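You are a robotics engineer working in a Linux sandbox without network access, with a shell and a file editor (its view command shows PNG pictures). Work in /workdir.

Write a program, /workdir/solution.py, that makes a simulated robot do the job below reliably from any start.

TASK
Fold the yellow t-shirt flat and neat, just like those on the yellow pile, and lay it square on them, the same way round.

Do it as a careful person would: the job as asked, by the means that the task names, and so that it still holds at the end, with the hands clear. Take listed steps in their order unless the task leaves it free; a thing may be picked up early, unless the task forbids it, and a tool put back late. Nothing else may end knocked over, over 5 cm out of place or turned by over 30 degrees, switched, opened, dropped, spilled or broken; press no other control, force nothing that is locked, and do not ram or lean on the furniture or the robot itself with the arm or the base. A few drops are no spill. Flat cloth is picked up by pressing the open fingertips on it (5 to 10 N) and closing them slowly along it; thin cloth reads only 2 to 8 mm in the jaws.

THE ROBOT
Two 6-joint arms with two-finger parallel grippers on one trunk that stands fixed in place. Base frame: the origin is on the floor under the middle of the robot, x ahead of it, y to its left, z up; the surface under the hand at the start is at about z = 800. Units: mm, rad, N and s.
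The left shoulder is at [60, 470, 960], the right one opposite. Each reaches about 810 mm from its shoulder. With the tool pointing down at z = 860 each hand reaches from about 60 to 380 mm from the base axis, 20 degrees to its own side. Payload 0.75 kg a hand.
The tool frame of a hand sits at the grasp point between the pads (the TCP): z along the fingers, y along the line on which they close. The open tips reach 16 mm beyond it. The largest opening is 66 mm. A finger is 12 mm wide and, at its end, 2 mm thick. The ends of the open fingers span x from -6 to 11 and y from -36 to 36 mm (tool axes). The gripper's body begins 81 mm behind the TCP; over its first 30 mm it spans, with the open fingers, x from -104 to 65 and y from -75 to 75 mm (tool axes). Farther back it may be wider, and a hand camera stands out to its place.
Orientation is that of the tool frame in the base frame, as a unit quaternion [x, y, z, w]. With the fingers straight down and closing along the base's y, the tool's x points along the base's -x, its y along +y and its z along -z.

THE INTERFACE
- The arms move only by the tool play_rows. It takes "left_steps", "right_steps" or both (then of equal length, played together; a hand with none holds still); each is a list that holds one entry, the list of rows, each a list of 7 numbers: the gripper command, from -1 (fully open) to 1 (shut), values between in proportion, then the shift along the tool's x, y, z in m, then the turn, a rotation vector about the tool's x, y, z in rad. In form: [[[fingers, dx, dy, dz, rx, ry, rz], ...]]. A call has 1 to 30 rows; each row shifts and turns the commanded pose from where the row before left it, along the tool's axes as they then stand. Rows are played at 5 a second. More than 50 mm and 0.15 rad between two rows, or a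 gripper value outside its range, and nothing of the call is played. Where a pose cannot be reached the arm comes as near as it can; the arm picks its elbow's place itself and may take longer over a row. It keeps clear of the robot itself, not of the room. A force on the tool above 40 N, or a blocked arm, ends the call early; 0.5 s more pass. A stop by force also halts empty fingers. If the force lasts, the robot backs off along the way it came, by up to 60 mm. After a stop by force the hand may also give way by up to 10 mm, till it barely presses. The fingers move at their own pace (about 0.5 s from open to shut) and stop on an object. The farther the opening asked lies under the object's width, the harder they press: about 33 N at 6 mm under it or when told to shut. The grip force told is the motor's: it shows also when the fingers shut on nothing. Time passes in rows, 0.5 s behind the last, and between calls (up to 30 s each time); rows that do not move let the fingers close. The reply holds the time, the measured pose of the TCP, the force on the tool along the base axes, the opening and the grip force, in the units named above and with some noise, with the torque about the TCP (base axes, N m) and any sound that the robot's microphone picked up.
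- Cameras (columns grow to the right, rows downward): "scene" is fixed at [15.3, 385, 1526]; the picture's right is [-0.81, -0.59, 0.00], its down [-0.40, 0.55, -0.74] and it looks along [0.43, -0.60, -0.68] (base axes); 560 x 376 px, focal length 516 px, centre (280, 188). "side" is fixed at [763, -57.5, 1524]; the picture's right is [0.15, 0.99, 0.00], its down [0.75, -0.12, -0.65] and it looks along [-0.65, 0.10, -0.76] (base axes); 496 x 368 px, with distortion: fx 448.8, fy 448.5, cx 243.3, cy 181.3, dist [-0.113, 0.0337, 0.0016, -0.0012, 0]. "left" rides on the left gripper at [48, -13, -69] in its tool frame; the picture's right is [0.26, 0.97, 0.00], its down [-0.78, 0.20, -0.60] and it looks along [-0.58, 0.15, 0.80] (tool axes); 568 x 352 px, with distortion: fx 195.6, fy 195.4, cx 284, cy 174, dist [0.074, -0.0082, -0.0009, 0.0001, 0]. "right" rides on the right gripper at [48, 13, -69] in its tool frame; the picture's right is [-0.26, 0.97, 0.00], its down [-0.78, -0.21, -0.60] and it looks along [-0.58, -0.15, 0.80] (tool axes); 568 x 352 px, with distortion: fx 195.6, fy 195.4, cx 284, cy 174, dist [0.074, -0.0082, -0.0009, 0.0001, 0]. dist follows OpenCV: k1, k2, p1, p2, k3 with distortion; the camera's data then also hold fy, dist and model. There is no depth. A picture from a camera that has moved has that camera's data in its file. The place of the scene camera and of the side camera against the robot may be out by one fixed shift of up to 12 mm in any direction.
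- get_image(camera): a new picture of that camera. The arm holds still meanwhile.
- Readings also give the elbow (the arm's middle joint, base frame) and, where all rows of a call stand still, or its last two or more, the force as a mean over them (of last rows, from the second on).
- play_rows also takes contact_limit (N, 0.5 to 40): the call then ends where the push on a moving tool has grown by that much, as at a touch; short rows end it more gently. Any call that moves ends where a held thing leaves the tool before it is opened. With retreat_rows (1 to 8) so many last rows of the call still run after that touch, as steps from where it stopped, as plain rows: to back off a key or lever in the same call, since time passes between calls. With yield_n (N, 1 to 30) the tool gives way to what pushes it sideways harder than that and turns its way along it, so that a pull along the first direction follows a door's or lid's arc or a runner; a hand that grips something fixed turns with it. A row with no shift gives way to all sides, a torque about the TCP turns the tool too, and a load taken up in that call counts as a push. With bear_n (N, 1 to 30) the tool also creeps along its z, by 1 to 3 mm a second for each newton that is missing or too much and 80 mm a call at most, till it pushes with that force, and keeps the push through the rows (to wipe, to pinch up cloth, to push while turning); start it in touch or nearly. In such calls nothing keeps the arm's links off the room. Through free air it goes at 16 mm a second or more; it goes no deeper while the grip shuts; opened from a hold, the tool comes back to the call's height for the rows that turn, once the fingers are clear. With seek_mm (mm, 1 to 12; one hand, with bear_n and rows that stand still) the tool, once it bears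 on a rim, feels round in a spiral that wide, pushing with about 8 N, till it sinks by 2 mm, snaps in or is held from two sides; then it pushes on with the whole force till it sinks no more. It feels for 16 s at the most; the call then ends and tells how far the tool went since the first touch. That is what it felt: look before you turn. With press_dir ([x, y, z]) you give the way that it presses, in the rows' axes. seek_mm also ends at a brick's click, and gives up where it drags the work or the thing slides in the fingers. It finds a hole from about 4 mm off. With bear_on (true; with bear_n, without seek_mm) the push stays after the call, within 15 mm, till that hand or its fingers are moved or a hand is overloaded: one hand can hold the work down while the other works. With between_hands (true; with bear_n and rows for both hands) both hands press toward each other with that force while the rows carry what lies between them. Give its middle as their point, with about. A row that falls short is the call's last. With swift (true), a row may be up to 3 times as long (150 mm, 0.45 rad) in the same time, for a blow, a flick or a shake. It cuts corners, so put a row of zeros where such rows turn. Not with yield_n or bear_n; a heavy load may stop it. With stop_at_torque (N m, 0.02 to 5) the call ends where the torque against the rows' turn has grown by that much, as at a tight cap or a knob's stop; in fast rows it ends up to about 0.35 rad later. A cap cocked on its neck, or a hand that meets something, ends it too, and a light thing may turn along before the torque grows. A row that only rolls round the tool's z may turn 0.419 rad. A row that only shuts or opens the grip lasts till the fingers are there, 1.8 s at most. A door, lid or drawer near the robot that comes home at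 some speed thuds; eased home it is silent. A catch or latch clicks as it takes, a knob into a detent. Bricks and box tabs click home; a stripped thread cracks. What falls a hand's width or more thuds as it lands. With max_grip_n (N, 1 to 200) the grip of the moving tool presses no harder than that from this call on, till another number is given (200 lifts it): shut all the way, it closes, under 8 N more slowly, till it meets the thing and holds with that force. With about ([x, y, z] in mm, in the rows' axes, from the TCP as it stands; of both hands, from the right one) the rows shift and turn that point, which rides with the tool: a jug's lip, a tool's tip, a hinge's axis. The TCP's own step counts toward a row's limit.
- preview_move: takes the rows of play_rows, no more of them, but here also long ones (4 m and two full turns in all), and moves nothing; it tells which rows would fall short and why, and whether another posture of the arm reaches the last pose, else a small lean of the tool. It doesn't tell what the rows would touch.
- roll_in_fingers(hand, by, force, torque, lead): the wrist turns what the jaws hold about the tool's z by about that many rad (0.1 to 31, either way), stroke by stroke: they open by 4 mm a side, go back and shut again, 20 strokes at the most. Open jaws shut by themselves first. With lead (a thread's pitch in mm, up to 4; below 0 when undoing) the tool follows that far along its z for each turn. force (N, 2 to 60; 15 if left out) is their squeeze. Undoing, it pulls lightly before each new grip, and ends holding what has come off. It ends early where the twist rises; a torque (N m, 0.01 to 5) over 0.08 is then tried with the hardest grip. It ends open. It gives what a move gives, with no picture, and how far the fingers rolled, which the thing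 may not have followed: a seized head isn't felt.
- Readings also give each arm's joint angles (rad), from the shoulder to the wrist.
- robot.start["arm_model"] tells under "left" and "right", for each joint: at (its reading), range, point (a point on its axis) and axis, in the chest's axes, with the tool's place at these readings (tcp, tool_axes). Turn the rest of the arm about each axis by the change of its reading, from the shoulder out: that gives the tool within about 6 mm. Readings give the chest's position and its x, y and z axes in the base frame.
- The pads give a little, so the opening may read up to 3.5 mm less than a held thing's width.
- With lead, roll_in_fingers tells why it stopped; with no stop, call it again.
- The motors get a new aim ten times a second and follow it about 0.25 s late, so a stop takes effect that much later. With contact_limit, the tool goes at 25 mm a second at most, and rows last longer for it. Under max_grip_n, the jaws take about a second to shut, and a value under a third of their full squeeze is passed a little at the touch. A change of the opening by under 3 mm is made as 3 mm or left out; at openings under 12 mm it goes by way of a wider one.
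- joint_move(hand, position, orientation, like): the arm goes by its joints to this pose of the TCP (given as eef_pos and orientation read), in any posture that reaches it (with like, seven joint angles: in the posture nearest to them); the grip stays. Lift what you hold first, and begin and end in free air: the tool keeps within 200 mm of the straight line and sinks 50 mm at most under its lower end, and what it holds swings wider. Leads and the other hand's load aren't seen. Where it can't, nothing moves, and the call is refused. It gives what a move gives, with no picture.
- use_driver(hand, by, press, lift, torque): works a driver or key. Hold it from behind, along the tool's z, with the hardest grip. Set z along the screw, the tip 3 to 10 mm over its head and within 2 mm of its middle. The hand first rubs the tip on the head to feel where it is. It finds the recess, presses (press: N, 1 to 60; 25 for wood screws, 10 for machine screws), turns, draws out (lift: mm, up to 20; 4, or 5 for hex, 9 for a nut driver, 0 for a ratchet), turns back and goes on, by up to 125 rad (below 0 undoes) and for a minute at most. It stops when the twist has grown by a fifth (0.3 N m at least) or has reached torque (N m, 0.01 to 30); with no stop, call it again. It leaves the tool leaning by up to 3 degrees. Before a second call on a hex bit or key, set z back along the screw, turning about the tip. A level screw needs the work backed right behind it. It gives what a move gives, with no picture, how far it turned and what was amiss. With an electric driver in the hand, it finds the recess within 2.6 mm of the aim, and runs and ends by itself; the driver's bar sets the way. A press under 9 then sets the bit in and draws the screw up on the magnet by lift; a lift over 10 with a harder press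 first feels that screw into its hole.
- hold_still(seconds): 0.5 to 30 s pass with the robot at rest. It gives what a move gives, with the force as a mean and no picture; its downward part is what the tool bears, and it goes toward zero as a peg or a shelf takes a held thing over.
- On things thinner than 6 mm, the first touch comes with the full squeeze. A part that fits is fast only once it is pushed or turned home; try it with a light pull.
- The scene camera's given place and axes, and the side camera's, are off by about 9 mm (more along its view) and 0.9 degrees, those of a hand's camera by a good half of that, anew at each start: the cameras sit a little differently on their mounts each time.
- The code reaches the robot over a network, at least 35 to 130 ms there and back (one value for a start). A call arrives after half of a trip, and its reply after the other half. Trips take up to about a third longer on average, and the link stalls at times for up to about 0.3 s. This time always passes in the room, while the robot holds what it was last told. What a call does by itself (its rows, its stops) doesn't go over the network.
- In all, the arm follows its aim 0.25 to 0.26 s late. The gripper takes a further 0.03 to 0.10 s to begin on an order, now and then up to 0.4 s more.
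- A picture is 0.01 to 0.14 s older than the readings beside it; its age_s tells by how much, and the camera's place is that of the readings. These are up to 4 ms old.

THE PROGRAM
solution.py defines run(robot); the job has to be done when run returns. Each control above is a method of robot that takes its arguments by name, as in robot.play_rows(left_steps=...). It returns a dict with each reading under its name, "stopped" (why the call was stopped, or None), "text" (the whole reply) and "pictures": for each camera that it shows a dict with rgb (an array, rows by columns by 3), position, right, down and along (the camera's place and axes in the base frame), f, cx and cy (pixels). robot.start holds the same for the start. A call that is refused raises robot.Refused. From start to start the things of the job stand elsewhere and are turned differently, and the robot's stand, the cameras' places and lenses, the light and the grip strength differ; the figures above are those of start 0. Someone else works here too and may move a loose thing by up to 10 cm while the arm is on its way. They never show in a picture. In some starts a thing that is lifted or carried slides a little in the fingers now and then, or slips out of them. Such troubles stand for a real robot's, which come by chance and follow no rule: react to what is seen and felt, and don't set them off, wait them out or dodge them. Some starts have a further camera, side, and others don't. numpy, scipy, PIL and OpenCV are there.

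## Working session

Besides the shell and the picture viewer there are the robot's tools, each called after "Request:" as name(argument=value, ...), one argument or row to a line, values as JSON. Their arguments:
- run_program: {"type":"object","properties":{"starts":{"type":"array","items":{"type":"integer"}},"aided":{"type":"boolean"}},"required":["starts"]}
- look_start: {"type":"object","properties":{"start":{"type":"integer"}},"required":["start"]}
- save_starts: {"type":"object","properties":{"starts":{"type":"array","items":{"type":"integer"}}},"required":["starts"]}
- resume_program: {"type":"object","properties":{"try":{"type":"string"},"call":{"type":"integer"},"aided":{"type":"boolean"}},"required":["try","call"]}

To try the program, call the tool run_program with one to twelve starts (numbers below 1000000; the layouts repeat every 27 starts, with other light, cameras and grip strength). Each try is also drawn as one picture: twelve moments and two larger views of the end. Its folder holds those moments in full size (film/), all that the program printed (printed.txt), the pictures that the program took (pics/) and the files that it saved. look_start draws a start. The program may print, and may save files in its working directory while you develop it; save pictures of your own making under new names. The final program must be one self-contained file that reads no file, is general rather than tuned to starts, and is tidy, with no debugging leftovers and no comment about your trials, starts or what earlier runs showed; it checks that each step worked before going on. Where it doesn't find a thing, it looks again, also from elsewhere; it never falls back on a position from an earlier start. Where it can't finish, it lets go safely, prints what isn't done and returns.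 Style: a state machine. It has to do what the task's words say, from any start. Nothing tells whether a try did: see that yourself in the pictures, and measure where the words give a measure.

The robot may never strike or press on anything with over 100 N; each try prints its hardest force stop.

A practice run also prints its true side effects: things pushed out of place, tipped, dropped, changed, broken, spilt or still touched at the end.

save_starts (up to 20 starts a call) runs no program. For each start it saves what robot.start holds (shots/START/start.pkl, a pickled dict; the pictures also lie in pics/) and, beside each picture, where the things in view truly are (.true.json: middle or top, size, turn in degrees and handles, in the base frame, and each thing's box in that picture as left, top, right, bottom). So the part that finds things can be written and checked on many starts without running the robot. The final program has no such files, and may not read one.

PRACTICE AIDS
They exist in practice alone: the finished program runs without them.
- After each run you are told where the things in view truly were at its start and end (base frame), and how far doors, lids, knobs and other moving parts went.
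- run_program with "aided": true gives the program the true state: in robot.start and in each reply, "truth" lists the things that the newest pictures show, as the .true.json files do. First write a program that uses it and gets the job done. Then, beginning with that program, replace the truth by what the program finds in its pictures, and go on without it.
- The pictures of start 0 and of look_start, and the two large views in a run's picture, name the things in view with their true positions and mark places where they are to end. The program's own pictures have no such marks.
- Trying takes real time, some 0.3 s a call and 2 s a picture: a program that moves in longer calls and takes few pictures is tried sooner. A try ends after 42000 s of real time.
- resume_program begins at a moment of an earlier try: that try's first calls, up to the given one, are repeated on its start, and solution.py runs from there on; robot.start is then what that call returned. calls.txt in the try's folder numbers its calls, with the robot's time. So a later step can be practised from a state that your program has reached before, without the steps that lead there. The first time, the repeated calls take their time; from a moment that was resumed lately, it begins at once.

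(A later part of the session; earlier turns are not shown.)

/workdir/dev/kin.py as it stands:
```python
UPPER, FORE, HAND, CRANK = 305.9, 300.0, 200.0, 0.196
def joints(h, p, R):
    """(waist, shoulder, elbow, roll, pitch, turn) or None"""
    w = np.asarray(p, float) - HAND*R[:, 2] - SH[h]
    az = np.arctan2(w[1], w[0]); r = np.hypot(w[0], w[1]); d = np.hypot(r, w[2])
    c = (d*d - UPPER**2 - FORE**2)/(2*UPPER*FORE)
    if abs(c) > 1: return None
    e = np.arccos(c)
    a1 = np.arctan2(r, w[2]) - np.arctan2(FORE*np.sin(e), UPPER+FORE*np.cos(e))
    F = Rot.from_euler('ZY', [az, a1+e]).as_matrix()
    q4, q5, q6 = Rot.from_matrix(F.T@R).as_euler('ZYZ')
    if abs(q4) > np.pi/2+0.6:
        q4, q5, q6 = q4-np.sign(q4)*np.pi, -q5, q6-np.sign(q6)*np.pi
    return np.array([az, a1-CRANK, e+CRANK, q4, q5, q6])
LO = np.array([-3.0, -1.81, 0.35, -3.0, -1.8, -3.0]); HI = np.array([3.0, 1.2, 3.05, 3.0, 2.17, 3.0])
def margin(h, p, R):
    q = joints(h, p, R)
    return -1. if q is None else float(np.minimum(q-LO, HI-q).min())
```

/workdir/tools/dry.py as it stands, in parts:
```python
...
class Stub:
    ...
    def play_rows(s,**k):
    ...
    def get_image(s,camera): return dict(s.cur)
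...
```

View /workdir/view/a.png

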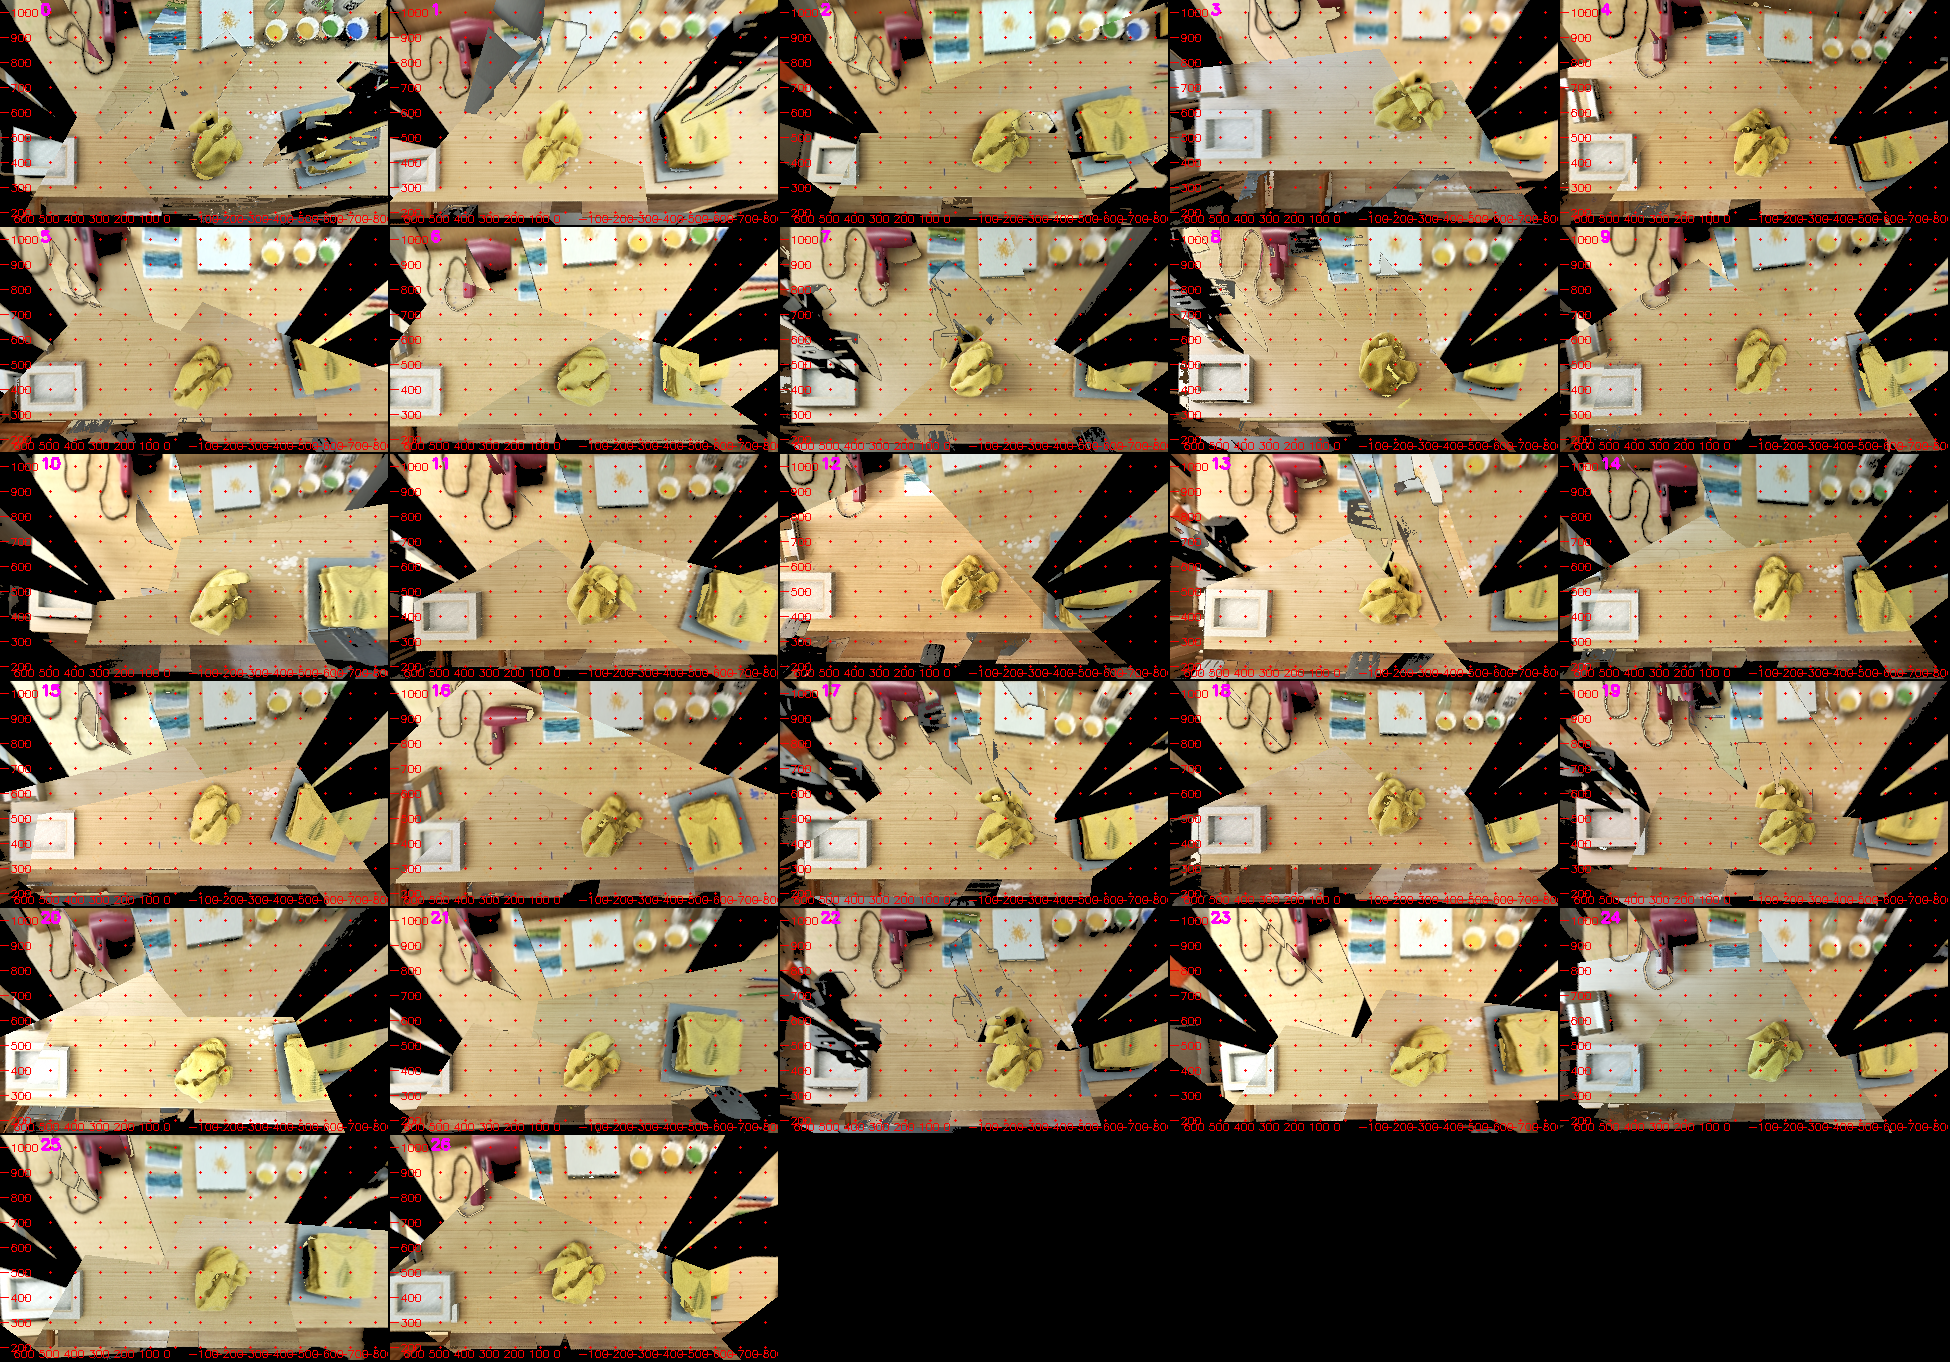

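```bash
cd /workdir
cat > dev/lib0.py <<'E'
import time, pickle
import numpy as np, cv2
from scipy.spatial.transform import Rotation as Rot
np.set_printoptions(precision=1, suppress=True, linewidth=200)
SH = {'left': np.array([60., 470., 960.]), 'right': np.array([60., -470., 960.])}
SG = {'left': 1., 'right': -1.}
DOWN = np.diag([-1., 1., -1.])
def Rz(a): return Rot.from_euler('z', a, degrees=True).as_matrix()
def tool(yaw=0., lean=0., toward=0.):
    t = np.radians(toward)
    return Rot.from_rotvec(np.array([np.sin(t), -np.cos(t), 0.])*np.radians(lean)).as_matrix() @ Rz(yaw) @ DOWN
def az(h, p): return np.degrees(np.arctan2(p[1]-SH[h][1], p[0]-SH[h][0]))
def lean_for(h, p, yaw, want=0., m=0.08):
    for l in np.arange(want, 110, 2.):
        R = tool(yaw, l, az(h, p))
        if margin(h, p, R) > m: return R
    LOG('NO LEAN', h, p); return tool(yaw, 60, az(h, p))
def at(h, p, yaw, want=0., g=None):
    r = (np.array(p, float), lean_for(h, p, yaw, want))
    return r if g is None else (*r, g)
def both(x, y, z, yaw=0, want=0, g=None, y0=0):
    return {h: at(h, [x, y0+SG[h]*y, z], -SG[h]*yaw, want, g) for h in SH}
def LOG(*a):
    with open('log.txt', 'a') as f: print(*a, file=f)
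class Bot:
    def __init__(s, robot):
        s.r = robot; s.last = robot.start; s.n = 0; s.t0 = time.time()
        s.cmd = {h: s.pose(h) for h in SH}
        s.grip = {h: (-1. if s.last[h+'_opening'] > 60 else 1. if s.last[h+'_opening'] < 14 else 1-s.last[h+'_opening']/33) for h in SH}
    def pose(s, h):
        return np.array(s.last[h+'_eef_pos'], float), Rot.from_quat(s.last[h+'_orientation']).as_matrix()
    def took(s, rep):
        s.last = {**s.last, **rep}
        return rep
    def show(s, tag=''):
        o = f"{tag} t={s.last['time_s']} wall={time.time()-s.t0:.0f} stop={s.last.get('stopped')}"
        for h in SH:
            p, R = s.pose(h)
            o += f"\n   {h[0]} p={p} err={p-s.cmd[h][0]} rerr={np.degrees(Rot.from_matrix(R@s.cmd[h][1].T).as_rotvec())} F={s.last[h+'_wrist_force']} open={s.last[h+'_opening']}"
        LOG(o)
    def play(s, paths, **kw):
        n = len(next(iter(paths.values())))
        for h, path in paths.items():
            m = min(margin(h, q, Q) for q, Q, g in path)
            if m < 0: LOG('!!! LIMIT', h, round(m, 2), path[-1][0])
        for i in range(0, n, 30):
            args = {}; fast = False
            for h, path in paths.items():
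                p, R = s.cmd[h]; rows = []
                for q, Q, g in path[i:i+30]:
                    rows.append([float(g), *(R.T@(q-p)/1000).tolist(), *Rot.from_matrix(R.T@Q).as_rotvec().tolist()])
                    fast |= bool(np.linalg.norm(rows[-1][1:4]) > 0.0495 or np.linalg.norm(rows[-1][4:]) > 0.149)
                    p, R = q, Q; s.grip[h] = g
                s.cmd[h] = (p, R); args[h+'_steps'] = [rows]
            if fast: args['swift'] = True
            t = s.last['time_s']
            rep = s.took(s.r.play_rows(**args, **kw))
            extra = [l for l in rep['text'].split('\n') if not l.startswith(('time_s', 'left', 'right', 'chest'))]
            if extra: LOG('   NOTE', extra)
            off = max(np.linalg.norm(s.pose(h)[0]-s.cmd[h][0]) for h in paths)
            if off > 32: s.show('!!! OFF rows=%d dt=%.1f' % (len(rows), rep['time_s']-t))
            if rep['stopped'] or off > 45:
                LOG('STOPPED', rep['stopped'])
                for h in paths: s.cmd[h] = s.pose(h)
                break
        return rep
    def path(s, legs, speed=240., turn=0.14, hold=0):
        hands = {h for l in legs for h in l if h in SH}
        cur = {h: (*s.cmd[h], s.grip[h]) for h in hands}; out = {h: [] for h in hands}
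        for l in legs:
            goal = {}; n = l.get('rows', 1)
            for h in hands:
                g = l.get(h, cur[h]); g = (np.array(g[0], float), cur[h][1] if g[1] is None else g[1], g[2] if len(g) > 2 else cur[h][2])
                goal[h] = g
                n = max(n, np.linalg.norm(g[0]-cur[h][0])/(l.get('speed', speed)/5), Rot.from_matrix(cur[h][1].T@g[1]).magnitude()/l.get('turn', turn))
            n = int(np.ceil(n-1e-6))
            for h in hands:
                a, b = cur[h], goal[h]; rv = Rot.from_matrix(a[1].T@b[1]).as_rotvec()
                for k in range(1, n+1):
                    u = k/n
                    out[h].append((a[0]+(b[0]-a[0])*u, a[1]@Rot.from_rotvec(rv*u).as_matrix(), a[2]+(b[2]-a[2])*u))
            cur = goal
        for h in hands: out[h] += [out[h][-1]]*hold
        return out
    def go(s, *legs, speed=240., turn=0.14, hold=0, **kw):
        return s.play(s.path(legs, speed, turn, hold), **kw)
    def fly(s, *legs, **kw): return s.go(*legs, speed=480., turn=0.35, **kw)
    def pic(s, cam, name=None):
        if cam not in s.r.start['pictures']: return None
        rep = s.took(s.r.get_image(camera=cam)); p = rep['pictures'][cam]
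        s.n += 1
        pickle.dump({'pic': p, 'cam': cam, 'rep': {k: v for k, v in s.last.items() if k != 'pictures'}}, open(f"p_{name or s.n}_{cam}.pkl", 'wb'))
        return p
    def truth(s, tag=''):
        for t in s.last.get('truth', []):
            if t['name'] == 'yellow t-shirt':
                LOG('   truth', tag, np.array(t['own_corners'], int).tolist(), 'neck', t['neck'], 'open', t['lies_open']); return t
    def here(s, dz=0, g=None, hands=SH):
        return {h: (s.cmd[h][0]+[0, 0, dz], s.cmd[h][1], s.grip[h] if g is None else g) for h in hands}
    def pinch(s, spots, z=804., rows=4, up=60, g0=-1., pre=()):
        a = {h: (np.array([*xy, 816.+up]), R, g0) for h, (xy, R) in spots.items()}
        d = {h: (np.array([*xy, z]), R, g0) for h, (xy, R) in spots.items()}
        P = s.path([*pre, {**a, 'speed': 480, 'turn': 0.35}, {**a, 'rows': 1}, d], 130, hold=1)
        for h in d: P[h] += [(*d[h][:2], g0+(1-g0)*(k+1)/rows) for k in range(rows)]
        for h in P: P[h] += [P[h][-1]]*(max(map(len, P.values()))-len(P[h]))
        s.play(P); s.show('pinched')
def unit(v): return np.asarray(v, float)/np.linalg.norm(v)
E
cat > dev/e4.py <<'E'
def look(b, name):
    b.fly({h: (np.array([330, SG[h]*170, 1150.]), tool(0, 0), -1) for h in SH}); b.pic('left', name); T = b.truth(name); b.pic('right', name); T = b.truth(name) or T
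    return T
def run(robot):
    b = Bot(robot)
    T = b.truth(); c = np.array(T['centre'][:2]); A = np.array(T['own_corners'][2][:2])
    var = int(abs(c[0])+abs(c[1])) % 3; LOG('var', var); print('var', var)
    for k, (x, y, z, yaw, lean) in enumerate([(330, 170, 1150, 0, 0), (450, 200, 1000, 0, 0), (450, 200, 1050, 90, 0), (420, 200, 1200, 170, 30), (450, 200, 1050, 90, 10), (600, 160, 950, 20, 36), (380, 250, 1050, -40, 0)]):
        b.fly(both(x, y, z, yaw, lean)); b.show('cal%d' % k); b.pic('left', 'cal%d' % k); b.pic('right', 'cal%d' % k)
    b.fly({'right': at('right', [380, -560, 1080], 0)}); b.pic('right', 'pile'); b.pic('scene', 'pile'); b.pic('side', 'pile')
    b.fly({'right': at('right', [*A, 1000], 0), 'left': at('left', [330, 330, 1100], 0)}); b.pic('right', 'heap'); T = b.truth() or T
    c = np.array(T['centre'][:2]); A = np.array(T['own_corners'][2][:2])
    u = unit(A-c); g = A-u*15
    yaw = np.degrees(np.arctan2(u[1], u[0]))+90
    b.pinch({'right': (g, lean_for('right', [*g, 876], yaw))})
    yl = [0, 45, -45][var]
    b.fly({'right': at('right', [*g, 950], yaw)}, {'right': at('right', [450, -240, 1150], yl, 30)}, {'right': at('right', [450, -250, 1340], yl, 70)}, hold=1); b.show('high')
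    b.go({'right': at('right', [450, -190, 1240], yl, 55)}, {'right': at('right', [440, -40, 1040], yl, 35)}, {'right': at('right', [420, 140, 850], yl, 40)}, turn=0.2); b.show('laid')
    b.fly(b.here(0, -1, ['right']), b.here(0, -1, ['right']), b.here(100, -1, ['right']))
    T = look(b, 's1')
    b.fly(both(400, 200, 1000, 0, 0)); b.pic('left', 's1c'); b.pic('right', 's1c')
    C = np.array(T['own_corners'])[:, :2]; c = np.array(T['centre'][:2])
    other = 0 if var == 1 else 3
    g = {'left': C[2]-unit(C[2]-c)*15, 'right': C[other]-unit(C[other]-c)*15}
    b.pinch({h: (g[h], lean_for(h, [*g[h], 876], 0)) for h in SH})
    w = 240 if var == 1 else 215
    b.fly(both(470, w-30, 1000, 0, 20), both(520, w, 1220, 0, 50), hold=1); b.show('two')
    b.go(both(560, w, 1150, 0, 50), both(470, w, 1000, 0, 30), both(330, w, 835, 0, 0), turn=0.2); b.show('down')
    b.fly(b.here(0, -1), b.here(0, -1), b.here(100, -1))
    T = look(b, 's2')
    C = np.array(T['own_corners'])[:, :2]; c = np.array(T['centre'][:2])
    g = {'left': C[1]-unit(C[1]-c)*18, 'right': C[0]-unit(C[0]-c)*18}
    b.pinch({h: (g[h], lean_for(h, [*g[h], 876], 0)) for h in SH})
    w = 150
    b.fly(both(520, w-10, 1000, 0, 30), both(500, w, 1290, 0, 70), hold=2); b.show('hem'); b.pic('scene', 'hem'); b.truth()
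    if var == 0:
        b.go(both(640, w, 1270, 0, 85), both(600, w, 1170, 0, 65), both(470, w, 1000, 0, 30), both(290, w, 835, 0, 0), turn=0.25)
    else:
        b.go({**both(640, w, 1260, 0, 80), 'speed': 400}, {**both(600, w, 1100, 0, 60), 'speed': 450}, {**both(470, w, 950, 0, 30), 'speed': 350}, both(290, w, 835, 0, 0), turn=0.35)
    b.show('down')
    b.fly(b.here(0, -1), b.here(0, -1), b.here(100, -1))
    T = look(b, 's3'); b.pic('scene', 's3'); b.pic('side', 's3')
    b.fly(both(450, 200, 1050, 90, 0)); b.pic('left', 's3b'); b.pic('right', 's3b')
    b.fly(both(420, 200, 1200, 170, 30)); b.pic('left', 's3c'); b.pic('right', 's3c'); b.show('end')
E
cat dev/lib0.py dev/kin.py dev/e4.py > solution.py
for s in 0 1 2 3; do rm -f /tmp/dry/log.txt; python3 tools/dry.py solution.py $s;  grep -E "LIMIT|NO LEAN|Error" /tmp/dry/log.txt; done
```

```text
var 1
robot time 51.2
NO LEAN left [np.float64(428.2690189592849), np.float64(-235.05377670175588), 876]
!!! LIMIT left -1.0 [ 428.3 -235.1  804. ]
var 0
robot time 51.8
var 0
robot time 52.0
NO LEAN left [np.float64(460.3618249549893), np.float64(-248.64818885777714), 876]
!!! LIMIT left -1.0 [ 460.4 -248.6  804. ]
!!! LIMIT left -0.07 [ 496.  -160.7  804. ]
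var 1
robot time 52.6
NO LEAN left [np.float64(606.8066816183499), np.float64(-346.2649215036629), 876]
!!! LIMIT left -1.0 [ 606.8 -346.3  804. ]
!!! LIMIT left -1.0 [ 520.  240. 1220.]
NO LEAN left [np.float64(633.1943376776303), np.float64(-254.63787589961032), 876]
!!! LIMIT left -1.0 [ 633.2 -254.6  804. ]
!!! LIMIT left -1.0 [ 500.  150. 1290.]
```

Request:
run_program(
  starts=[0,1,2,4,5,6,7,8,9,11,13,14],
  aided=true,
)

```text
start 0: the program ran to its end; ended at 60 s after 60 calls; force stops 1, the hardest at 40 N; side effects: none; picture: runs/007_start0/film.png
truly, at the start (base frame, mm): yellow t-shirt middle [436.0, -144.0, 832.0], its own corners (two of the hem, then the upper outer ends) [[414.0, -87.0, 801.0], [462.0, -137.0, 801.0], [427.0, -250.0, 804.0], [400.0, -172.0, 801.0]], the middle of its top edge [403.0, -159.0, 859.0], 18% lying open; unstapled canvas middle [420.0, 500.0, 810.0], turned 90.0 degrees
truly, at the end (base frame, mm): yellow t-shirt middle [361.0, -130.0, 817.0], its own corners (two of the hem, then the upper outer ends) [[290.0, -174.0, 805.0], [415.0, -178.0, 830.0], [572.0, -154.0, 802.0], [355.0, -215.0, 801.0]], the middle of its top edge [433.0, -72.0, 841.0], 27% lying open
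truly, parts that move: staple gun lever turns from 0 (shut) to 22 (open) degrees: -0 at the start, -0 to -0 on the way, -0 at the end; hair dryer switch turns from -12 (shut) to 12 (open) degrees: -12 at the start, -12 to -12 on the way, -12 at the end
var 1

start 1: the program ran to its end; ended at 73 s after 60 calls; force stops 0; side effects: none; picture: runs/007_start1/film.png
truly, at the start (base frame, mm): yellow t-shirt middle [471.0, 54.0, 832.0], its own corners (two of the hem, then the upper outer ends) [[442.0, 107.0, 801.0], [496.0, 64.0, 801.0], [479.0, -53.0, 804.0], [440.0, 21.0, 801.0]], the middle of its top edge [441.0, 34.0, 859.0], 18% lying open
truly, at the end (base frame, mm): yellow t-shirt middle [458.0, 45.0, 813.0], its own corners (two of the hem, then the upper outer ends) [[289.0, -159.0, 802.0], [377.0, 70.0, 802.0], [500.0, 113.0, 807.0], [607.0, -47.0, 806.0]], the middle of its top edge [533.0, 108.0, 810.0], 53% lying open
truly, parts that move: hair dryer switch turns from -12 (shut) to 12 (open) degrees: -12 at the start, -12 to -12 on the way, -12 at the end; staple gun lever turns from 0 (shut) to 22 (open) degrees: -0 at the start, -0 to -0 on the way, -0 at the end; top plan chest drawer slides from 0 (shut) to 613 (open) mm: 0 at the start, 0 to 0 on the way, 0 at the end
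var 0

start 2: the program ran to its end; ended at 63 s after 60 calls; force stops 0; side effects: none; picture: runs/007_start2/film.png
truly, at the start (base frame, mm): yellow t-shirt middle [487.0, -161.0, 832.0], its own corners (two of the hem, then the upper outer ends) [[478.0, -101.0, 801.0], [514.0, -160.0, 801.0], [456.0, -263.0, 804.0], [446.0, -181.0, 801.0]], the middle of its top edge [452.0, -169.0, 859.0], 18% lying open
truly, at the end (base frame, mm): yellow t-shirt middle [565.0, -38.0, 814.0], its own corners (two of the hem, then the upper outer ends) [[516.0, -211.0, 804.0], [669.0, -133.0, 802.0], [633.0, 230.0, 808.0], [476.0, -152.0, 814.0]], the middle of its top edge [533.0, 54.0, 802.0], 39% lying open
truly, parts that move: staple gun lever turns from 0 (shut) to 22 (open) degrees: -0 at the start, -0 to -0 on the way, -0 at the end; hair dryer switch turns from -12 (shut) to 12 (open) degrees: -12 at the start, -12 to -12 on the way, -12 at the end
var 0

start 4: the program ran to its end; ended at 76 s after 60 calls; force stops 0; side effects: none; picture: runs/007_start4/film.png
truly, at the start (base frame, mm): yellow t-shirt middle [487.0, -83.0, 832.0], its own corners (two of the hem, then the upper outer ends) [[464.0, -27.0, 801.0], [513.0, -76.0, 801.0], [482.0, -190.0, 804.0], [453.0, -113.0, 801.0]], the middle of its top edge [455.0, -100.0, 859.0], 18% lying open; folded yellow t-shirt middle [490.0, -560.0, 840.0], turned -74.0 degrees; folded yellow t-shirt middle [493.0, -562.0, 819.0], turned -76.0 degrees; shirt board middle [491.0, -567.0, 804.0], turned -75.0 degrees
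truly, at the end (base frame, mm): yellow t-shirt middle [409.0, -20.0, 808.0], its own corners (two of the hem, then the upper outer ends) [[305.0, -147.0, 815.0], [316.0, 119.0, 806.0], [440.0, 147.0, 801.0], [523.0, -167.0, 812.0]], the middle of its top edge [609.0, -14.0, 803.0], 62% lying open
truly, parts that move: staple gun lever turns from 0 (shut) to 22 (open) degrees: -0 at the start, -0 to -0 on the way, -0 at the end; hair dryer switch turns from -12 (shut) to 12 (open) degrees: -12 at the start, -12 to -12 on the way, -12 at the end
var 0

start 5: the program ran to its end; ended at 64 s after 60 calls; force stops 0; side effects: none; picture: runs/007_start5/film.png
truly, at the start (base frame, mm): yellow t-shirt middle [454.0, -85.0, 832.0], its own corners (two of the hem, then the upper outer ends) [[442.0, -25.0, 801.0], [481.0, -82.0, 801.0], [429.0, -188.0, 804.0], [414.0, -107.0, 801.0]], the middle of its top edge [419.0, -94.0, 859.0], 18% lying open
truly, at the end (base frame, mm): yellow t-shirt middle [486.0, -207.0, 818.0], its own corners (two of the hem, then the upper outer ends) [[535.0, -303.0, 816.0], [385.0, -229.0, 802.0], [584.0, -140.0, 812.0], [555.0, -310.0, 804.0]], the middle of its top edge [570.0, -199.0, 802.0], 30% lying open
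truly, parts that move: staple gun lever turns from 0 (shut) to 22 (open) degrees: -0 at the start, -0 to -0 on the way, -0 at the end; hair dryer switch turns from -12 (shut) to 12 (open) degrees: -12 at the start, -12 to -12 on the way, -12 at the end
var 2

start 6: the program ran to its end; ended at 67 s after 60 calls; force stops 0; side effects: none; picture: runs/007_start6/film.png
truly, at the start (base frame, mm): yellow t-shirt middle [474.0, -53.0, 832.0], its own corners (two of the hem, then the upper outer ends) [[478.0, 8.0, 801.0], [501.0, -57.0, 801.0], [423.0, -146.0, 804.0], [430.0, -64.0, 801.0]], the middle of its top edge [438.0, -53.0, 859.0], 18% lying open
truly, at the end (base frame, mm): yellow t-shirt middle [484.0, -9.0, 813.0], its own corners (two of the hem, then the upper outer ends) [[290.0, -174.0, 819.0], [277.0, -9.0, 806.0], [536.0, 87.0, 805.0], [654.0, -85.0, 811.0]], the middle of its top edge [544.0, 49.0, 801.0], 50% lying open
truly, parts that move: hair dryer switch turns from -12 (shut) to 12 (open) degrees: -12 at the start, -12 to -12 on the way, -12 at the end; staple gun lever turns from 0 (shut) to 22 (open) degrees: -0 at the start, -0 to -0 on the way, -0 at the end
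var 2

start 7: the program ran to its end; ended at 68 s after 60 calls; force stops 0; side effects: none; picture: runs/007_start7/film.png
truly, at the start (base frame, mm): yellow t-shirt middle [483.0, -59.0, 832.0], its own corners (two of the hem, then the upper outer ends) [[473.0, 1.0, 801.0], [510.0, -58.0, 801.0], [453.0, -162.0, 804.0], [442.0, -80.0, 801.0]], the middle of its top edge [447.0, -68.0, 859.0], 18% lying open; unstapled canvas middle [420.0, 500.0, 810.0], turned 90.0 degrees
truly, at the end (base frame, mm): yellow t-shirt middle [434.0, -141.0, 819.0], its own corners (two of the hem, then the upper outer ends) [[310.0, -156.0, 824.0], [463.0, -175.0, 801.0], [546.0, -231.0, 804.0], [411.0, -247.0, 821.0]], the middle of its top edge [606.0, -119.0, 823.0], 30% lying open
truly, parts that move: staple gun lever turns from 0 (shut) to 22 (open) degrees: -0 at the start, -0 to -0 on the way, -0 at the end; hair dryer switch turns from -12 (shut) to 12 (open) degrees: -12 at the start, -12 to -12 on the way, -12 at the end
var 2

start 8: the program ran to its end; ended at 67 s after 60 calls; force stops 0; side effects: none; picture: runs/007_start8/film.png
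truly, at the start (base frame, mm): yellow t-shirt middle [458.0, -162.0, 832.0], its own corners (two of the hem, then the upper outer ends) [[445.0, -102.0, 801.0], [485.0, -159.0, 801.0], [433.0, -265.0, 804.0], [418.0, -184.0, 801.0]], the middle of its top edge [423.0, -172.0, 859.0], 18% lying open; unstapled canvas middle [420.0, 500.0, 810.0], turned 90.0 degrees
truly, at the end (base frame, mm): yellow t-shirt middle [341.0, 97.0, 818.0], its own corners (two of the hem, then the upper outer ends) [[283.0, -103.0, 803.0], [271.0, -17.0, 806.0], [383.0, 180.0, 801.0], [514.0, 35.0, 806.0]], the middle of its top edge [396.0, 151.0, 824.0], 33% lying open; staple gun lever middle [625.0, 527.0, 937.0], turned to -0.0 degrees (shut 0.0, open 22.0)
truly, parts that move: staple gun lever turns from 0 (shut) to 22 (open) degrees: -0 at the start, -0 to -0 on the way, -0 at the end; hair dryer switch turns from -12 (shut) to 12 (open) degrees: -12 at the start, -12 to -12 on the way, -12 at the end
var 2

start 9: the program ran to its end; ended at 69 s after 60 calls; force stops 0; side effects: none; picture: runs/007_start9/film.png
truly, at the start (base frame, mm): yellow t-shirt middle [521.0, -68.0, 832.0], its own corners (two of the hem, then the upper outer ends) [[493.0, -14.0, 801.0], [546.0, -58.0, 801.0], [525.0, -174.0, 804.0], [489.0, -100.0, 801.0]], the middle of its top edge [490.0, -87.0, 859.0], 18% lying open
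truly, at the end (base frame, mm): yellow t-shirt middle [411.0, 149.0, 817.0], its own corners (two of the hem, then the upper outer ends) [[358.0, 124.0, 802.0], [325.0, 129.0, 811.0], [590.0, 182.0, 838.0], [498.0, 79.0, 805.0]], the middle of its top edge [536.0, 114.0, 814.0], 29% lying open
truly, parts that move: staple gun lever turns from 0 (shut) to 22 (open) degrees: -0 at the start, -0 to -0 on the way, -0 at the end; hair dryer switch turns from -12 (shut) to 12 (open) degrees: -12 at the start, -12 to -12 on the way, -12 at the end
var 1

start 11: the program ran to its end; ended at 64 s after 60 calls; force stops 1, the hardest at 44 N; side effects: none; picture: runs/007_start11/film.png
truly, at the start (base frame, mm): yellow t-shirt middle [498.0, -142.0, 832.0], its own corners (two of the hem, then the upper outer ends) [[456.0, -98.0, 801.0], [519.0, -126.0, 801.0], [532.0, -244.0, 804.0], [476.0, -182.0, 801.0]], the middle of its top edge [474.0, -169.0, 859.0], 18% lying open; folded yellow t-shirt middle [483.0, -613.0, 840.0], turned -107.0 degrees; folded yellow t-shirt middle [479.0, -621.0, 819.0], turned -110.0 degrees; shirt board middle [480.0, -619.0, 804.0], turned -108.0 degrees; unstapled canvas middle [420.0, 450.0, 810.0], turned 90.0 degrees
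truly, at the end (base frame, mm): yellow t-shirt middle [394.0, -224.0, 819.0], its own corners (two of the hem, then the upper outer ends) [[334.0, -244.0, 849.0], [306.0, -261.0, 815.0], [619.0, -227.0, 822.0], [294.0, -353.0, 824.0]], the middle of its top edge [397.0, -203.0, 850.0], 23% lying open; staple gun lever middle [625.0, 477.0, 937.0], turned to -0.0 degrees (shut 0.0, open 22.0)
truly, parts that move: staple gun lever turns from 0 (shut) to 22 (open) degrees: -0 at the start, -0 to -0 on the way, -0 at the end; hair dryer switch turns from -12 (shut) to 12 (open) degrees: -12 at the start, -12 to -12 on the way, -12 at the end
var 1

start 13: the program ran to its end; ended at 60 s after 60 calls; force stops 1, the hardest at 40 N; side effects: none; picture: runs/007_start13/film.png
truly, at the start (base frame, mm): yellow t-shirt middle [481.0, -196.0, 832.0], its own corners (two of the hem, then the upper outer ends) [[481.0, -135.0, 801.0], [508.0, -199.0, 801.0], [435.0, -292.0, 804.0], [438.0, -210.0, 801.0]], the middle of its top edge [445.0, -199.0, 859.0], 18% lying open
truly, at the end (base frame, mm): yellow t-shirt middle [338.0, -134.0, 826.0], its own corners (two of the hem, then the upper outer ends) [[282.0, -137.0, 813.0], [308.0, -148.0, 801.0], [442.0, -126.0, 831.0], [355.0, -166.0, 815.0]], the middle of its top edge [446.0, -88.0, 802.0], 19% lying open; staple gun lever middle [625.0, 427.0, 937.0], turned to -0.0 degrees (shut 0.0, open 22.0); unstapled canvas middle [420.0, 400.0, 810.0], turned 90.0 degrees
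truly, parts that move: staple gun lever turns from 0 (shut) to 22 (open) degrees: -0 at the start, -0 to -0 on the way, -0 at the end; hair dryer switch turns from -12 (shut) to 12 (open) degrees: -12 at the start, -12 to -12 on the way, -12 at the end
var 2

start 14: the program ran to its end; ended at 67 s after 60 calls; force stops 0; side effects: none; picture: runs/007_start14/film.png
truly, at the start (base frame, mm): yellow t-shirt middle [519.0, -148.0, 832.0], its own corners (two of the hem, then the upper outer ends) [[493.0, -93.0, 801.0], [545.0, -139.0, 801.0], [520.0, -255.0, 804.0], [486.0, -180.0, 801.0]], the middle of its top edge [488.0, -166.0, 859.0], 18% lying open; unstapled canvas middle [420.0, 500.0, 810.0], turned 90.0 degrees
truly, at the end (base frame, mm): yellow t-shirt middle [448.0, -240.0, 820.0], its own corners (two of the hem, then the upper outer ends) [[318.0, -232.0, 839.0], [429.0, -244.0, 837.0], [556.0, -272.0, 810.0], [371.0, -343.0, 805.0]], the middle of its top edge [402.0, -280.0, 841.0], 24% lying open
truly, parts that move: staple gun lever turns from 0 (shut) to 22 (open) degrees: -0 at the start, -0 to -0 on the way, -0 at the end; hair dryer switch turns from -12 (shut) to 12 (open) degrees: -12 at the start, -12 to -12 on the way, -12 at the end
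var 1
```

```bash
cd /workdir; for s in 0 5; do echo == $s; grep -v -A2 "^cal" runs/007_start$s/log.txt | sed -n '/^pinched/,$p' | cut -c1-190; done; grep -H "^end" runs/007*/log.txt
```

```text
== 0
pinched t=21.9 wall=861 stop=None
   l p=[ 331.8  330.3 1097.9] err=[ 1.8  0.3 -2.1] rerr=[-0.2  0.7  0.2] F=[1.7, -1.2, 0.4] open=66.1
   r p=[ 433.4 -225.   820.3] err=[ 5.1 10.1 16.3] rerr=[ 2.2 -1.7 -0.2] F=[0.6, 4.2, 16.9] open=8.7
high t=24.1 wall=979 stop=None
   l p=[ 331.6  330.4 1097.9] err=[ 1.6  0.4 -2.1] rerr=[-0.2  0.7  0.2] F=[1.1, -1.0, 0.8] open=66.1
   r p=[ 455.8 -249.8 1322. ] err=[  5.8   0.2 -18. ] rerr=[-0.4  2.2 -0.1] F=[0.6, -0.1, -2.1] open=3.8
laid t=27.8 wall=1125 stop=None
   l p=[ 331.3  330.6 1098. ] err=[ 1.3  0.6 -2. ] rerr=[-0.2  0.7  0.2] F=[2.6, -0.2, -0.3] open=66.1
   r p=[421.2 137.7 851.7] err=[ 1.2 -2.3  1.7] rerr=[-0.4  0.1  0.1] F=[-3.9, -7.0, 0.4] open=3.8
!!! OFF rows=4 dt=1.7 t=29.5 wall=1186 stop=None
   l p=[ 331.2  330.7 1098.2] err=[ 1.2  0.7 -1.8] rerr=[-0.2  0.7  0.2] F=[1.7, -0.9, 0.9] open=66.1
   r p=[421.1 139.4 915.1] err=[  1.1  -0.6 -34.9] rerr=[-2.3  1.2 -0.1] F=[-1.0, -0.5, -1.0] open=66.1
   truth s1 [[448, -213, 802], [484, -108, 803], [448, 161, 823], [521, -250, 801]] neck [515.0, -17.0, 803.0] open 0.31
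   truth s1 [[448, -213, 802], [484, -108, 803], [448, 161, 823], [521, -250, 801]] neck [515.0, -17.0, 803.0] open 0.31
   NOTE ['stopped in row 10 (right hand): the held thing left the tool; the commanded pose is now the measured one']
STOPPED stopped in row 10 (right hand): the held thing left the tool; the commanded pose is now the measured one
pinched t=36.1 wall=1356 stop=stopped in row 10 (right hand): the held thing left the tool; the commanded pose is now the measured one
   l p=[454.3 142.6 819.6] err=[0. 0. 0.] rerr=[0. 0. 0.] F=[-0.7, -0.7, 7.3] open=16.5
   r p=[ 453.6 -188.3  821.2] err=[0. 0. 0.] rerr=[0. 0. 0.] F=[-0.2, 1.0, 7.8] open=15.1
!!! OFF rows=7 dt=2.0 t=38.1 wall=1479 stop=None
   l p=[ 512.2  203.9 1202.4] err=[ -7.8 -36.1 -17.6] rerr=[-1.9  2.9 -3.6] F=[-0.9, -20.5, -1.8] open=6.4
   r p=[ 510.1 -204.2 1197.9] err=[ -9.9  35.8 -22.1] rerr=[0.9 3.  4.3] F=[-1.4, 20.4, -3.5] open=10.4
two t=38.1 wall=1479 stop=None
   l p=[ 512.2  203.9 1202.4] err=[ -7.8 -36.1 -17.6] rerr=[-1.9  2.9 -3.6] F=[-0.9, -20.5, -1.8] open=6.4
   r p=[ 510.1 -204.2 1197.9] err=[ -9.9  35.8 -22.1] rerr=[0.9 3.  4.3] F=[-1.4, 20.4, -3.5] open=10.4
!!! OFF rows=11 dt=2.8 t=40.9 wall=1625 stop=None
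   l p=[334.1 208.4 852.4] err=[  4.1 -31.6  17.4] rerr=[-5.2 -2.6 -0.3] F=[1.2, -32.9, 0.3] open=7.2
   r p=[ 330.4 -212.9  851.6] err=[ 0.4 27.1 16.6] rerr=[ 4.5 -2.5  1.1] F=[1.2, 32.9, 1.0] open=10.7
down t=40.9 wall=1625 stop=None
   l p=[334.1 208.4 852.4] err=[  4.1 -31.6  17.4] rerr=[-5.2 -2.6 -0.3] F=[1.2, -32.9, 0.3] open=7.2
   r p=[ 330.4 -212.9  851.6] err=[ 0.4 27.1 16.6] rerr=[ 4.5 -2.5  1.1] F=[1.2, 32.9, 1.0] open=10.7
   truth s2 [[343, -252, 806], [430, -116, 802], [244, -158, 657], [440, -303, 801]] neck [322.0, -97.0, 804.0] open 0.23
   truth s2 [[343, -252, 806], [430, -116, 802], [244, -158, 657], [440, -303, 801]] neck [322.0, -97.0, 804.0] open 0.23
   NOTE ['stops so far: 1, the hardest at 40 N', 'stopped in row 11 (left hand): the force on the tool passed its limit at 40 N (the readings are from after the stop); the commanded pose is 
STOPPED stopped in row 11 (left hand): the force on the tool passed its limit at 40 N (the readings are from after the stop); the commanded pose is now the measured one
pinched t=47.0 wall=1801 stop=stopped in row 11 (left hand): the force on the tool passed its limit at 40 N (the readings are from after the stop); the commanded pose is now the measured one
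   l p=[ 417.8 -132.4  829.2] err=[0. 0. 0.] rerr=[0. 0. 0.] F=[1.4, -1.9, 2.0] open=53.9
   r p=[ 343.1 -231.4  824.6] err=[0. 0. 0.] rerr=[0. 0. 0.] F=[-2.4, -2.5, 11.0] open=47.3
   NOTE ['stops so far: 1, the hardest at 40 N']
hem t=49.7 wall=1910 stop=None
   l p=[ 507.4  151.3 1282.4] err=[ 7.4  1.3 -7.6] rerr=[ 0.3  1.6 -0.2] F=[1.6, -0.5, -0.5] open=0.0
   r p=[ 507.5 -143.8 1269.3] err=[  7.5   6.2 -20.7] rerr=[-1.7  2.  -0.3] F=[-0.6, -1.1, -2.7] open=9.9
   truth  [[538, -130, 1253], [627, -165, 1175], [488, -106, 944], [549, -183, 1169]] neck [586.0, -81.0, 1137.0] open 0.11
   NOTE ['stops so far: 1, the hardest at 40 N']
down t=52.7 wall=2021 stop=None
   l p=[294.7 147.  848.5] err=[ 4.7 -3.  13.5] rerr=[-1.6 -1.1 -0.1] F=[0.8, -0.3, 1.4] open=0.0
   r p=[ 296.5 -146.8  841.3] err=[6.5 3.2 6.3] rerr=[ 1.1 -1.3 -0. ] F=[1.1, 0.0, 1.8] open=9.6
   NOTE ['stops so far: 1, the hardest at 40 N']
   NOTE ['stops so far: 1, the hardest at 40 N']
   truth s3 [[290, -174, 805], [415, -178, 830], [572, -154, 802], [355, -215, 801]] neck [433.0, -72.0, 841.0] open 0.27
   truth s3 [[290, -174, 805], [415, -178, 830], [572, -154, 802], [355, -215, 801]] neck [433.0, -72.0, 841.0] open 0.27
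   NOTE ['stops so far: 1, the hardest at 40 N']
   NOTE ['stops so far: 1, the hardest at 40 N']
end t=59.8 wall=2104 stop=None
   l p=[ 420.2  200.2 1195. ] err=[ 0.2  0.2 -5. ] rerr=[0.1 1.  0.2] F=[0.9, -0.7, -0.2] open=65.5
   r p=[ 422.6 -197.7 1189.6] err=[  2.6   2.3 -10.4] rerr=[-0.9  1.1 -0.1] F=[3.0, 2.0, 2.5] open=66.1
== 5
pinched t=21.7 wall=881 stop=None
   l p=[ 330.2  331.7 1096.3] err=[ 0.2  1.7 -3.7] rerr=[-0.1  0.6  0.1] F=[1.8, -1.3, 0.3] open=65.9
   r p=[ 438.6 -166.5  819.5] err=[ 6.1  6.9 15.5] rerr=[ 1.9 -1.3 -0. ] F=[1.2, 1.9, 14.9] open=6.7
high t=23.8 wall=990 stop=None
   l p=[ 330.1  331.8 1096.3] err=[ 0.1  1.8 -3.7] rerr=[-0.1  0.6  0.1] F=[3.1, -1.4, 0.6] open=65.9
   r p=[ 456.2 -244.5 1321.9] err=[  6.2   5.5 -18.1] rerr=[-0.5  2.2  0.2] F=[-0.2, 0.1, -2.7] open=4.3
laid t=27.4 wall=1130 stop=None
   l p=[ 329.8  332.1 1096.4] err=[-0.2  2.1 -3.6] rerr=[-0.1  0.6  0.2] F=[1.7, -1.5, 0.6] open=65.9
   r p=[419.4 134.9 848.9] err=[-0.6 -5.1 -1.1] rerr=[-0.7  0.2  0.2] F=[-3.4, -6.5, 0.4] open=4.3
   truth s1 [[495, -242, 802], [408, -146, 826], [424, 139, 812], [468, -135, 801]] neck [412.0, -66.0, 827.0] open 0.29
   truth s1 [[495, -242, 802], [408, -146, 826], [424, 139, 812], [468, -135, 801]] neck [412.0, -66.0, 827.0] open 0.29
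pinched t=41.0 wall=1808 stop=None
   l p=[428.5 115.9 817.6] err=[ 2.1 -8.3 13.6] rerr=[-1.5 -0.9 -0.1] F=[-1.2, -0.8, 6.9] open=7.4
   r p=[ 474.2 -114.4  828.4] err=[ 8.6  5.8 24.4] rerr=[ 2.3 -1.8 -0.1] F=[1.3, -0.3, 16.4] open=4.6
   NOTE ['stopped in row 7 (left hand): the held thing left the tool; the commanded pose is now the measured one']
STOPPED stopped in row 7 (left hand): the held thing left the tool; the commanded pose is now the measured one
two t=43.1 wall=1900 stop=stopped in row 7 (left hand): the held thing left the tool; the commanded pose is now the measured one
   l p=[ 518.4  215.5 1202.2] err=[0. 0. 0.] rerr=[0. 0. 0.] F=[1.5, -2.0, 0.6] open=0.0
   r p=[ 524.4 -214.4 1198.6] err=[0. 0. 0.] rerr=[0. 0. 0.] F=[-0.7, -0.7, -3.2] open=4.2
down t=45.8 wall=1975 stop=None
   l p=[335.3 210.5 840.7] err=[ 5.3 -4.5  5.7] rerr=[-0.9 -1.6 -0. ] F=[0.1, 0.0, 1.2] open=0.0
   r p=[ 337.6 -212.5  842.5] err=[7.6 2.5 7.5] rerr=[ 1.  -1.8  0. ] F=[0.5, 0.5, 1.7] open=4.0
   truth s2 [[537, -302, 817], [386, -229, 802], [584, -139, 812], [555, -310, 803]] neck [570.0, -199.0, 802.0] open 0.3
   truth s2 [[537, -302, 817], [386, -229, 802], [584, -139, 812], [555, -310, 803]] neck [570.0, -199.0, 802.0] open 0.3
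NO LEAN left [np.float64(403.6504521624366), np.float64(-225.46990956751267), 876]
!!! LIMIT left -0.22 [ 403.7 -225.5  804. ]
!!! OFF rows=15 dt=2.4 t=51.2 wall=2032 stop=None
   l p=[ 405.8 -219.9  860.1] err=[ 2.1  5.6 56.1] rerr=[ 0.9 -0.3 -0. ] F=[-3.4, 6.4, 0.5] open=65.9
   r p=[ 528.7 -282.7  861.5] err=[ 0.4  3.5 57.5] rerr=[ 0.3 -0.9  0. ] F=[0.9, -0.2, 0.5] open=65.9
STOPPED None
pinched t=51.2 wall=2032 stop=None
   l p=[ 405.8 -219.9  860.1] err=[0. 0. 0.] rerr=[0. 0. 0.] F=[-3.4, 6.4, 0.5] open=65.9
   r p=[ 528.7 -282.7  861.5] err=[0. 0. 0.] rerr=[0. 0. 0.] F=[0.9, -0.2, 0.5] open=65.9
hem t=54.1 wall=2061 stop=None
   l p=[ 504.9  143.8 1270.6] err=[  4.9  -6.2 -19.4] rerr=[ 0.3  2.1 -0.2] F=[-0.2, -0.5, -1.2] open=0.0
   r p=[ 510.  -145.6 1267.3] err=[ 10.    4.4 -22.7] rerr=[-1.5  2.3 -0.3] F=[-0.1, 0.0, -0.8] open=0.0
   truth  [[535, -303, 816], [385, -229, 802], [584, -140, 812], [555, -310, 804]] neck [570.0, -199.0, 802.0] open 0.3
down t=57.1 wall=2068 stop=None
   l p=[291.7 140.8 841.8] err=[ 1.7 -9.2  6.8] rerr=[-1.8 -1.3 -0.5] F=[0.0, -0.7, 0.7] open=0.0
   r p=[ 300.5 -151.2  835.1] err=[10.5 -1.2  0.1] rerr=[ 0.6 -0.7  0.2] F=[0.2, 0.1, 0.8] open=0.0
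   truth s3 [[535, -303, 816], [385, -229, 802], [584, -140, 812], [555, -310, 804]] neck [570.0, -199.0, 802.0] open 0.3
   truth s3 [[535, -303, 816], [385, -229, 802], [584, -140, 812], [555, -310, 804]] neck [570.0, -199.0, 802.0] open 0.3
end t=63.8 wall=2106 stop=None
   l p=[ 419.6  199.6 1189.6] err=[ -0.4  -0.4 -10.4] rerr=[0.1 1.1 0.2] F=[2.1, -2.8, 2.4] open=65.6
   r p=[ 427.3 -195.7 1186.3] err=[  7.3   4.3 -13.7] rerr=[-1.1  1.3 -0.3] F=[3.6, 3.1, 4.3] open=65.8
runs/007_start0/log.txt:end t=59.8 wall=2104 stop=None
runs/007_start1/log.txt:end t=72.7 wall=2314 stop=None
runs/007_start11/log.txt:end t=64.0 wall=1943 stop=None
runs/007_start13/log.txt:end t=60.0 wall=2047 stop=None
runs/007_start14/log.txt:end t=67.1 wall=1917 stop=None
runs/007_start2/log.txt:end t=62.9 wall=1856 stop=None
runs/007_start4/log.txt:end t=75.3 wall=2215 stop=None
runs/007_start5/log.txt:end t=63.8 wall=2106 stop=None
runs/007_start6/log.txt:end t=66.9 wall=2169 stop=None
runs/007_start7/log.txt:end t=68.2 wall=2099 stop=None
runs/007_start8/log.txt:end t=67.1 wall=2267 stop=None
runs/007_start9/log.txt:end t=69.2 wall=2283 stop=None
```

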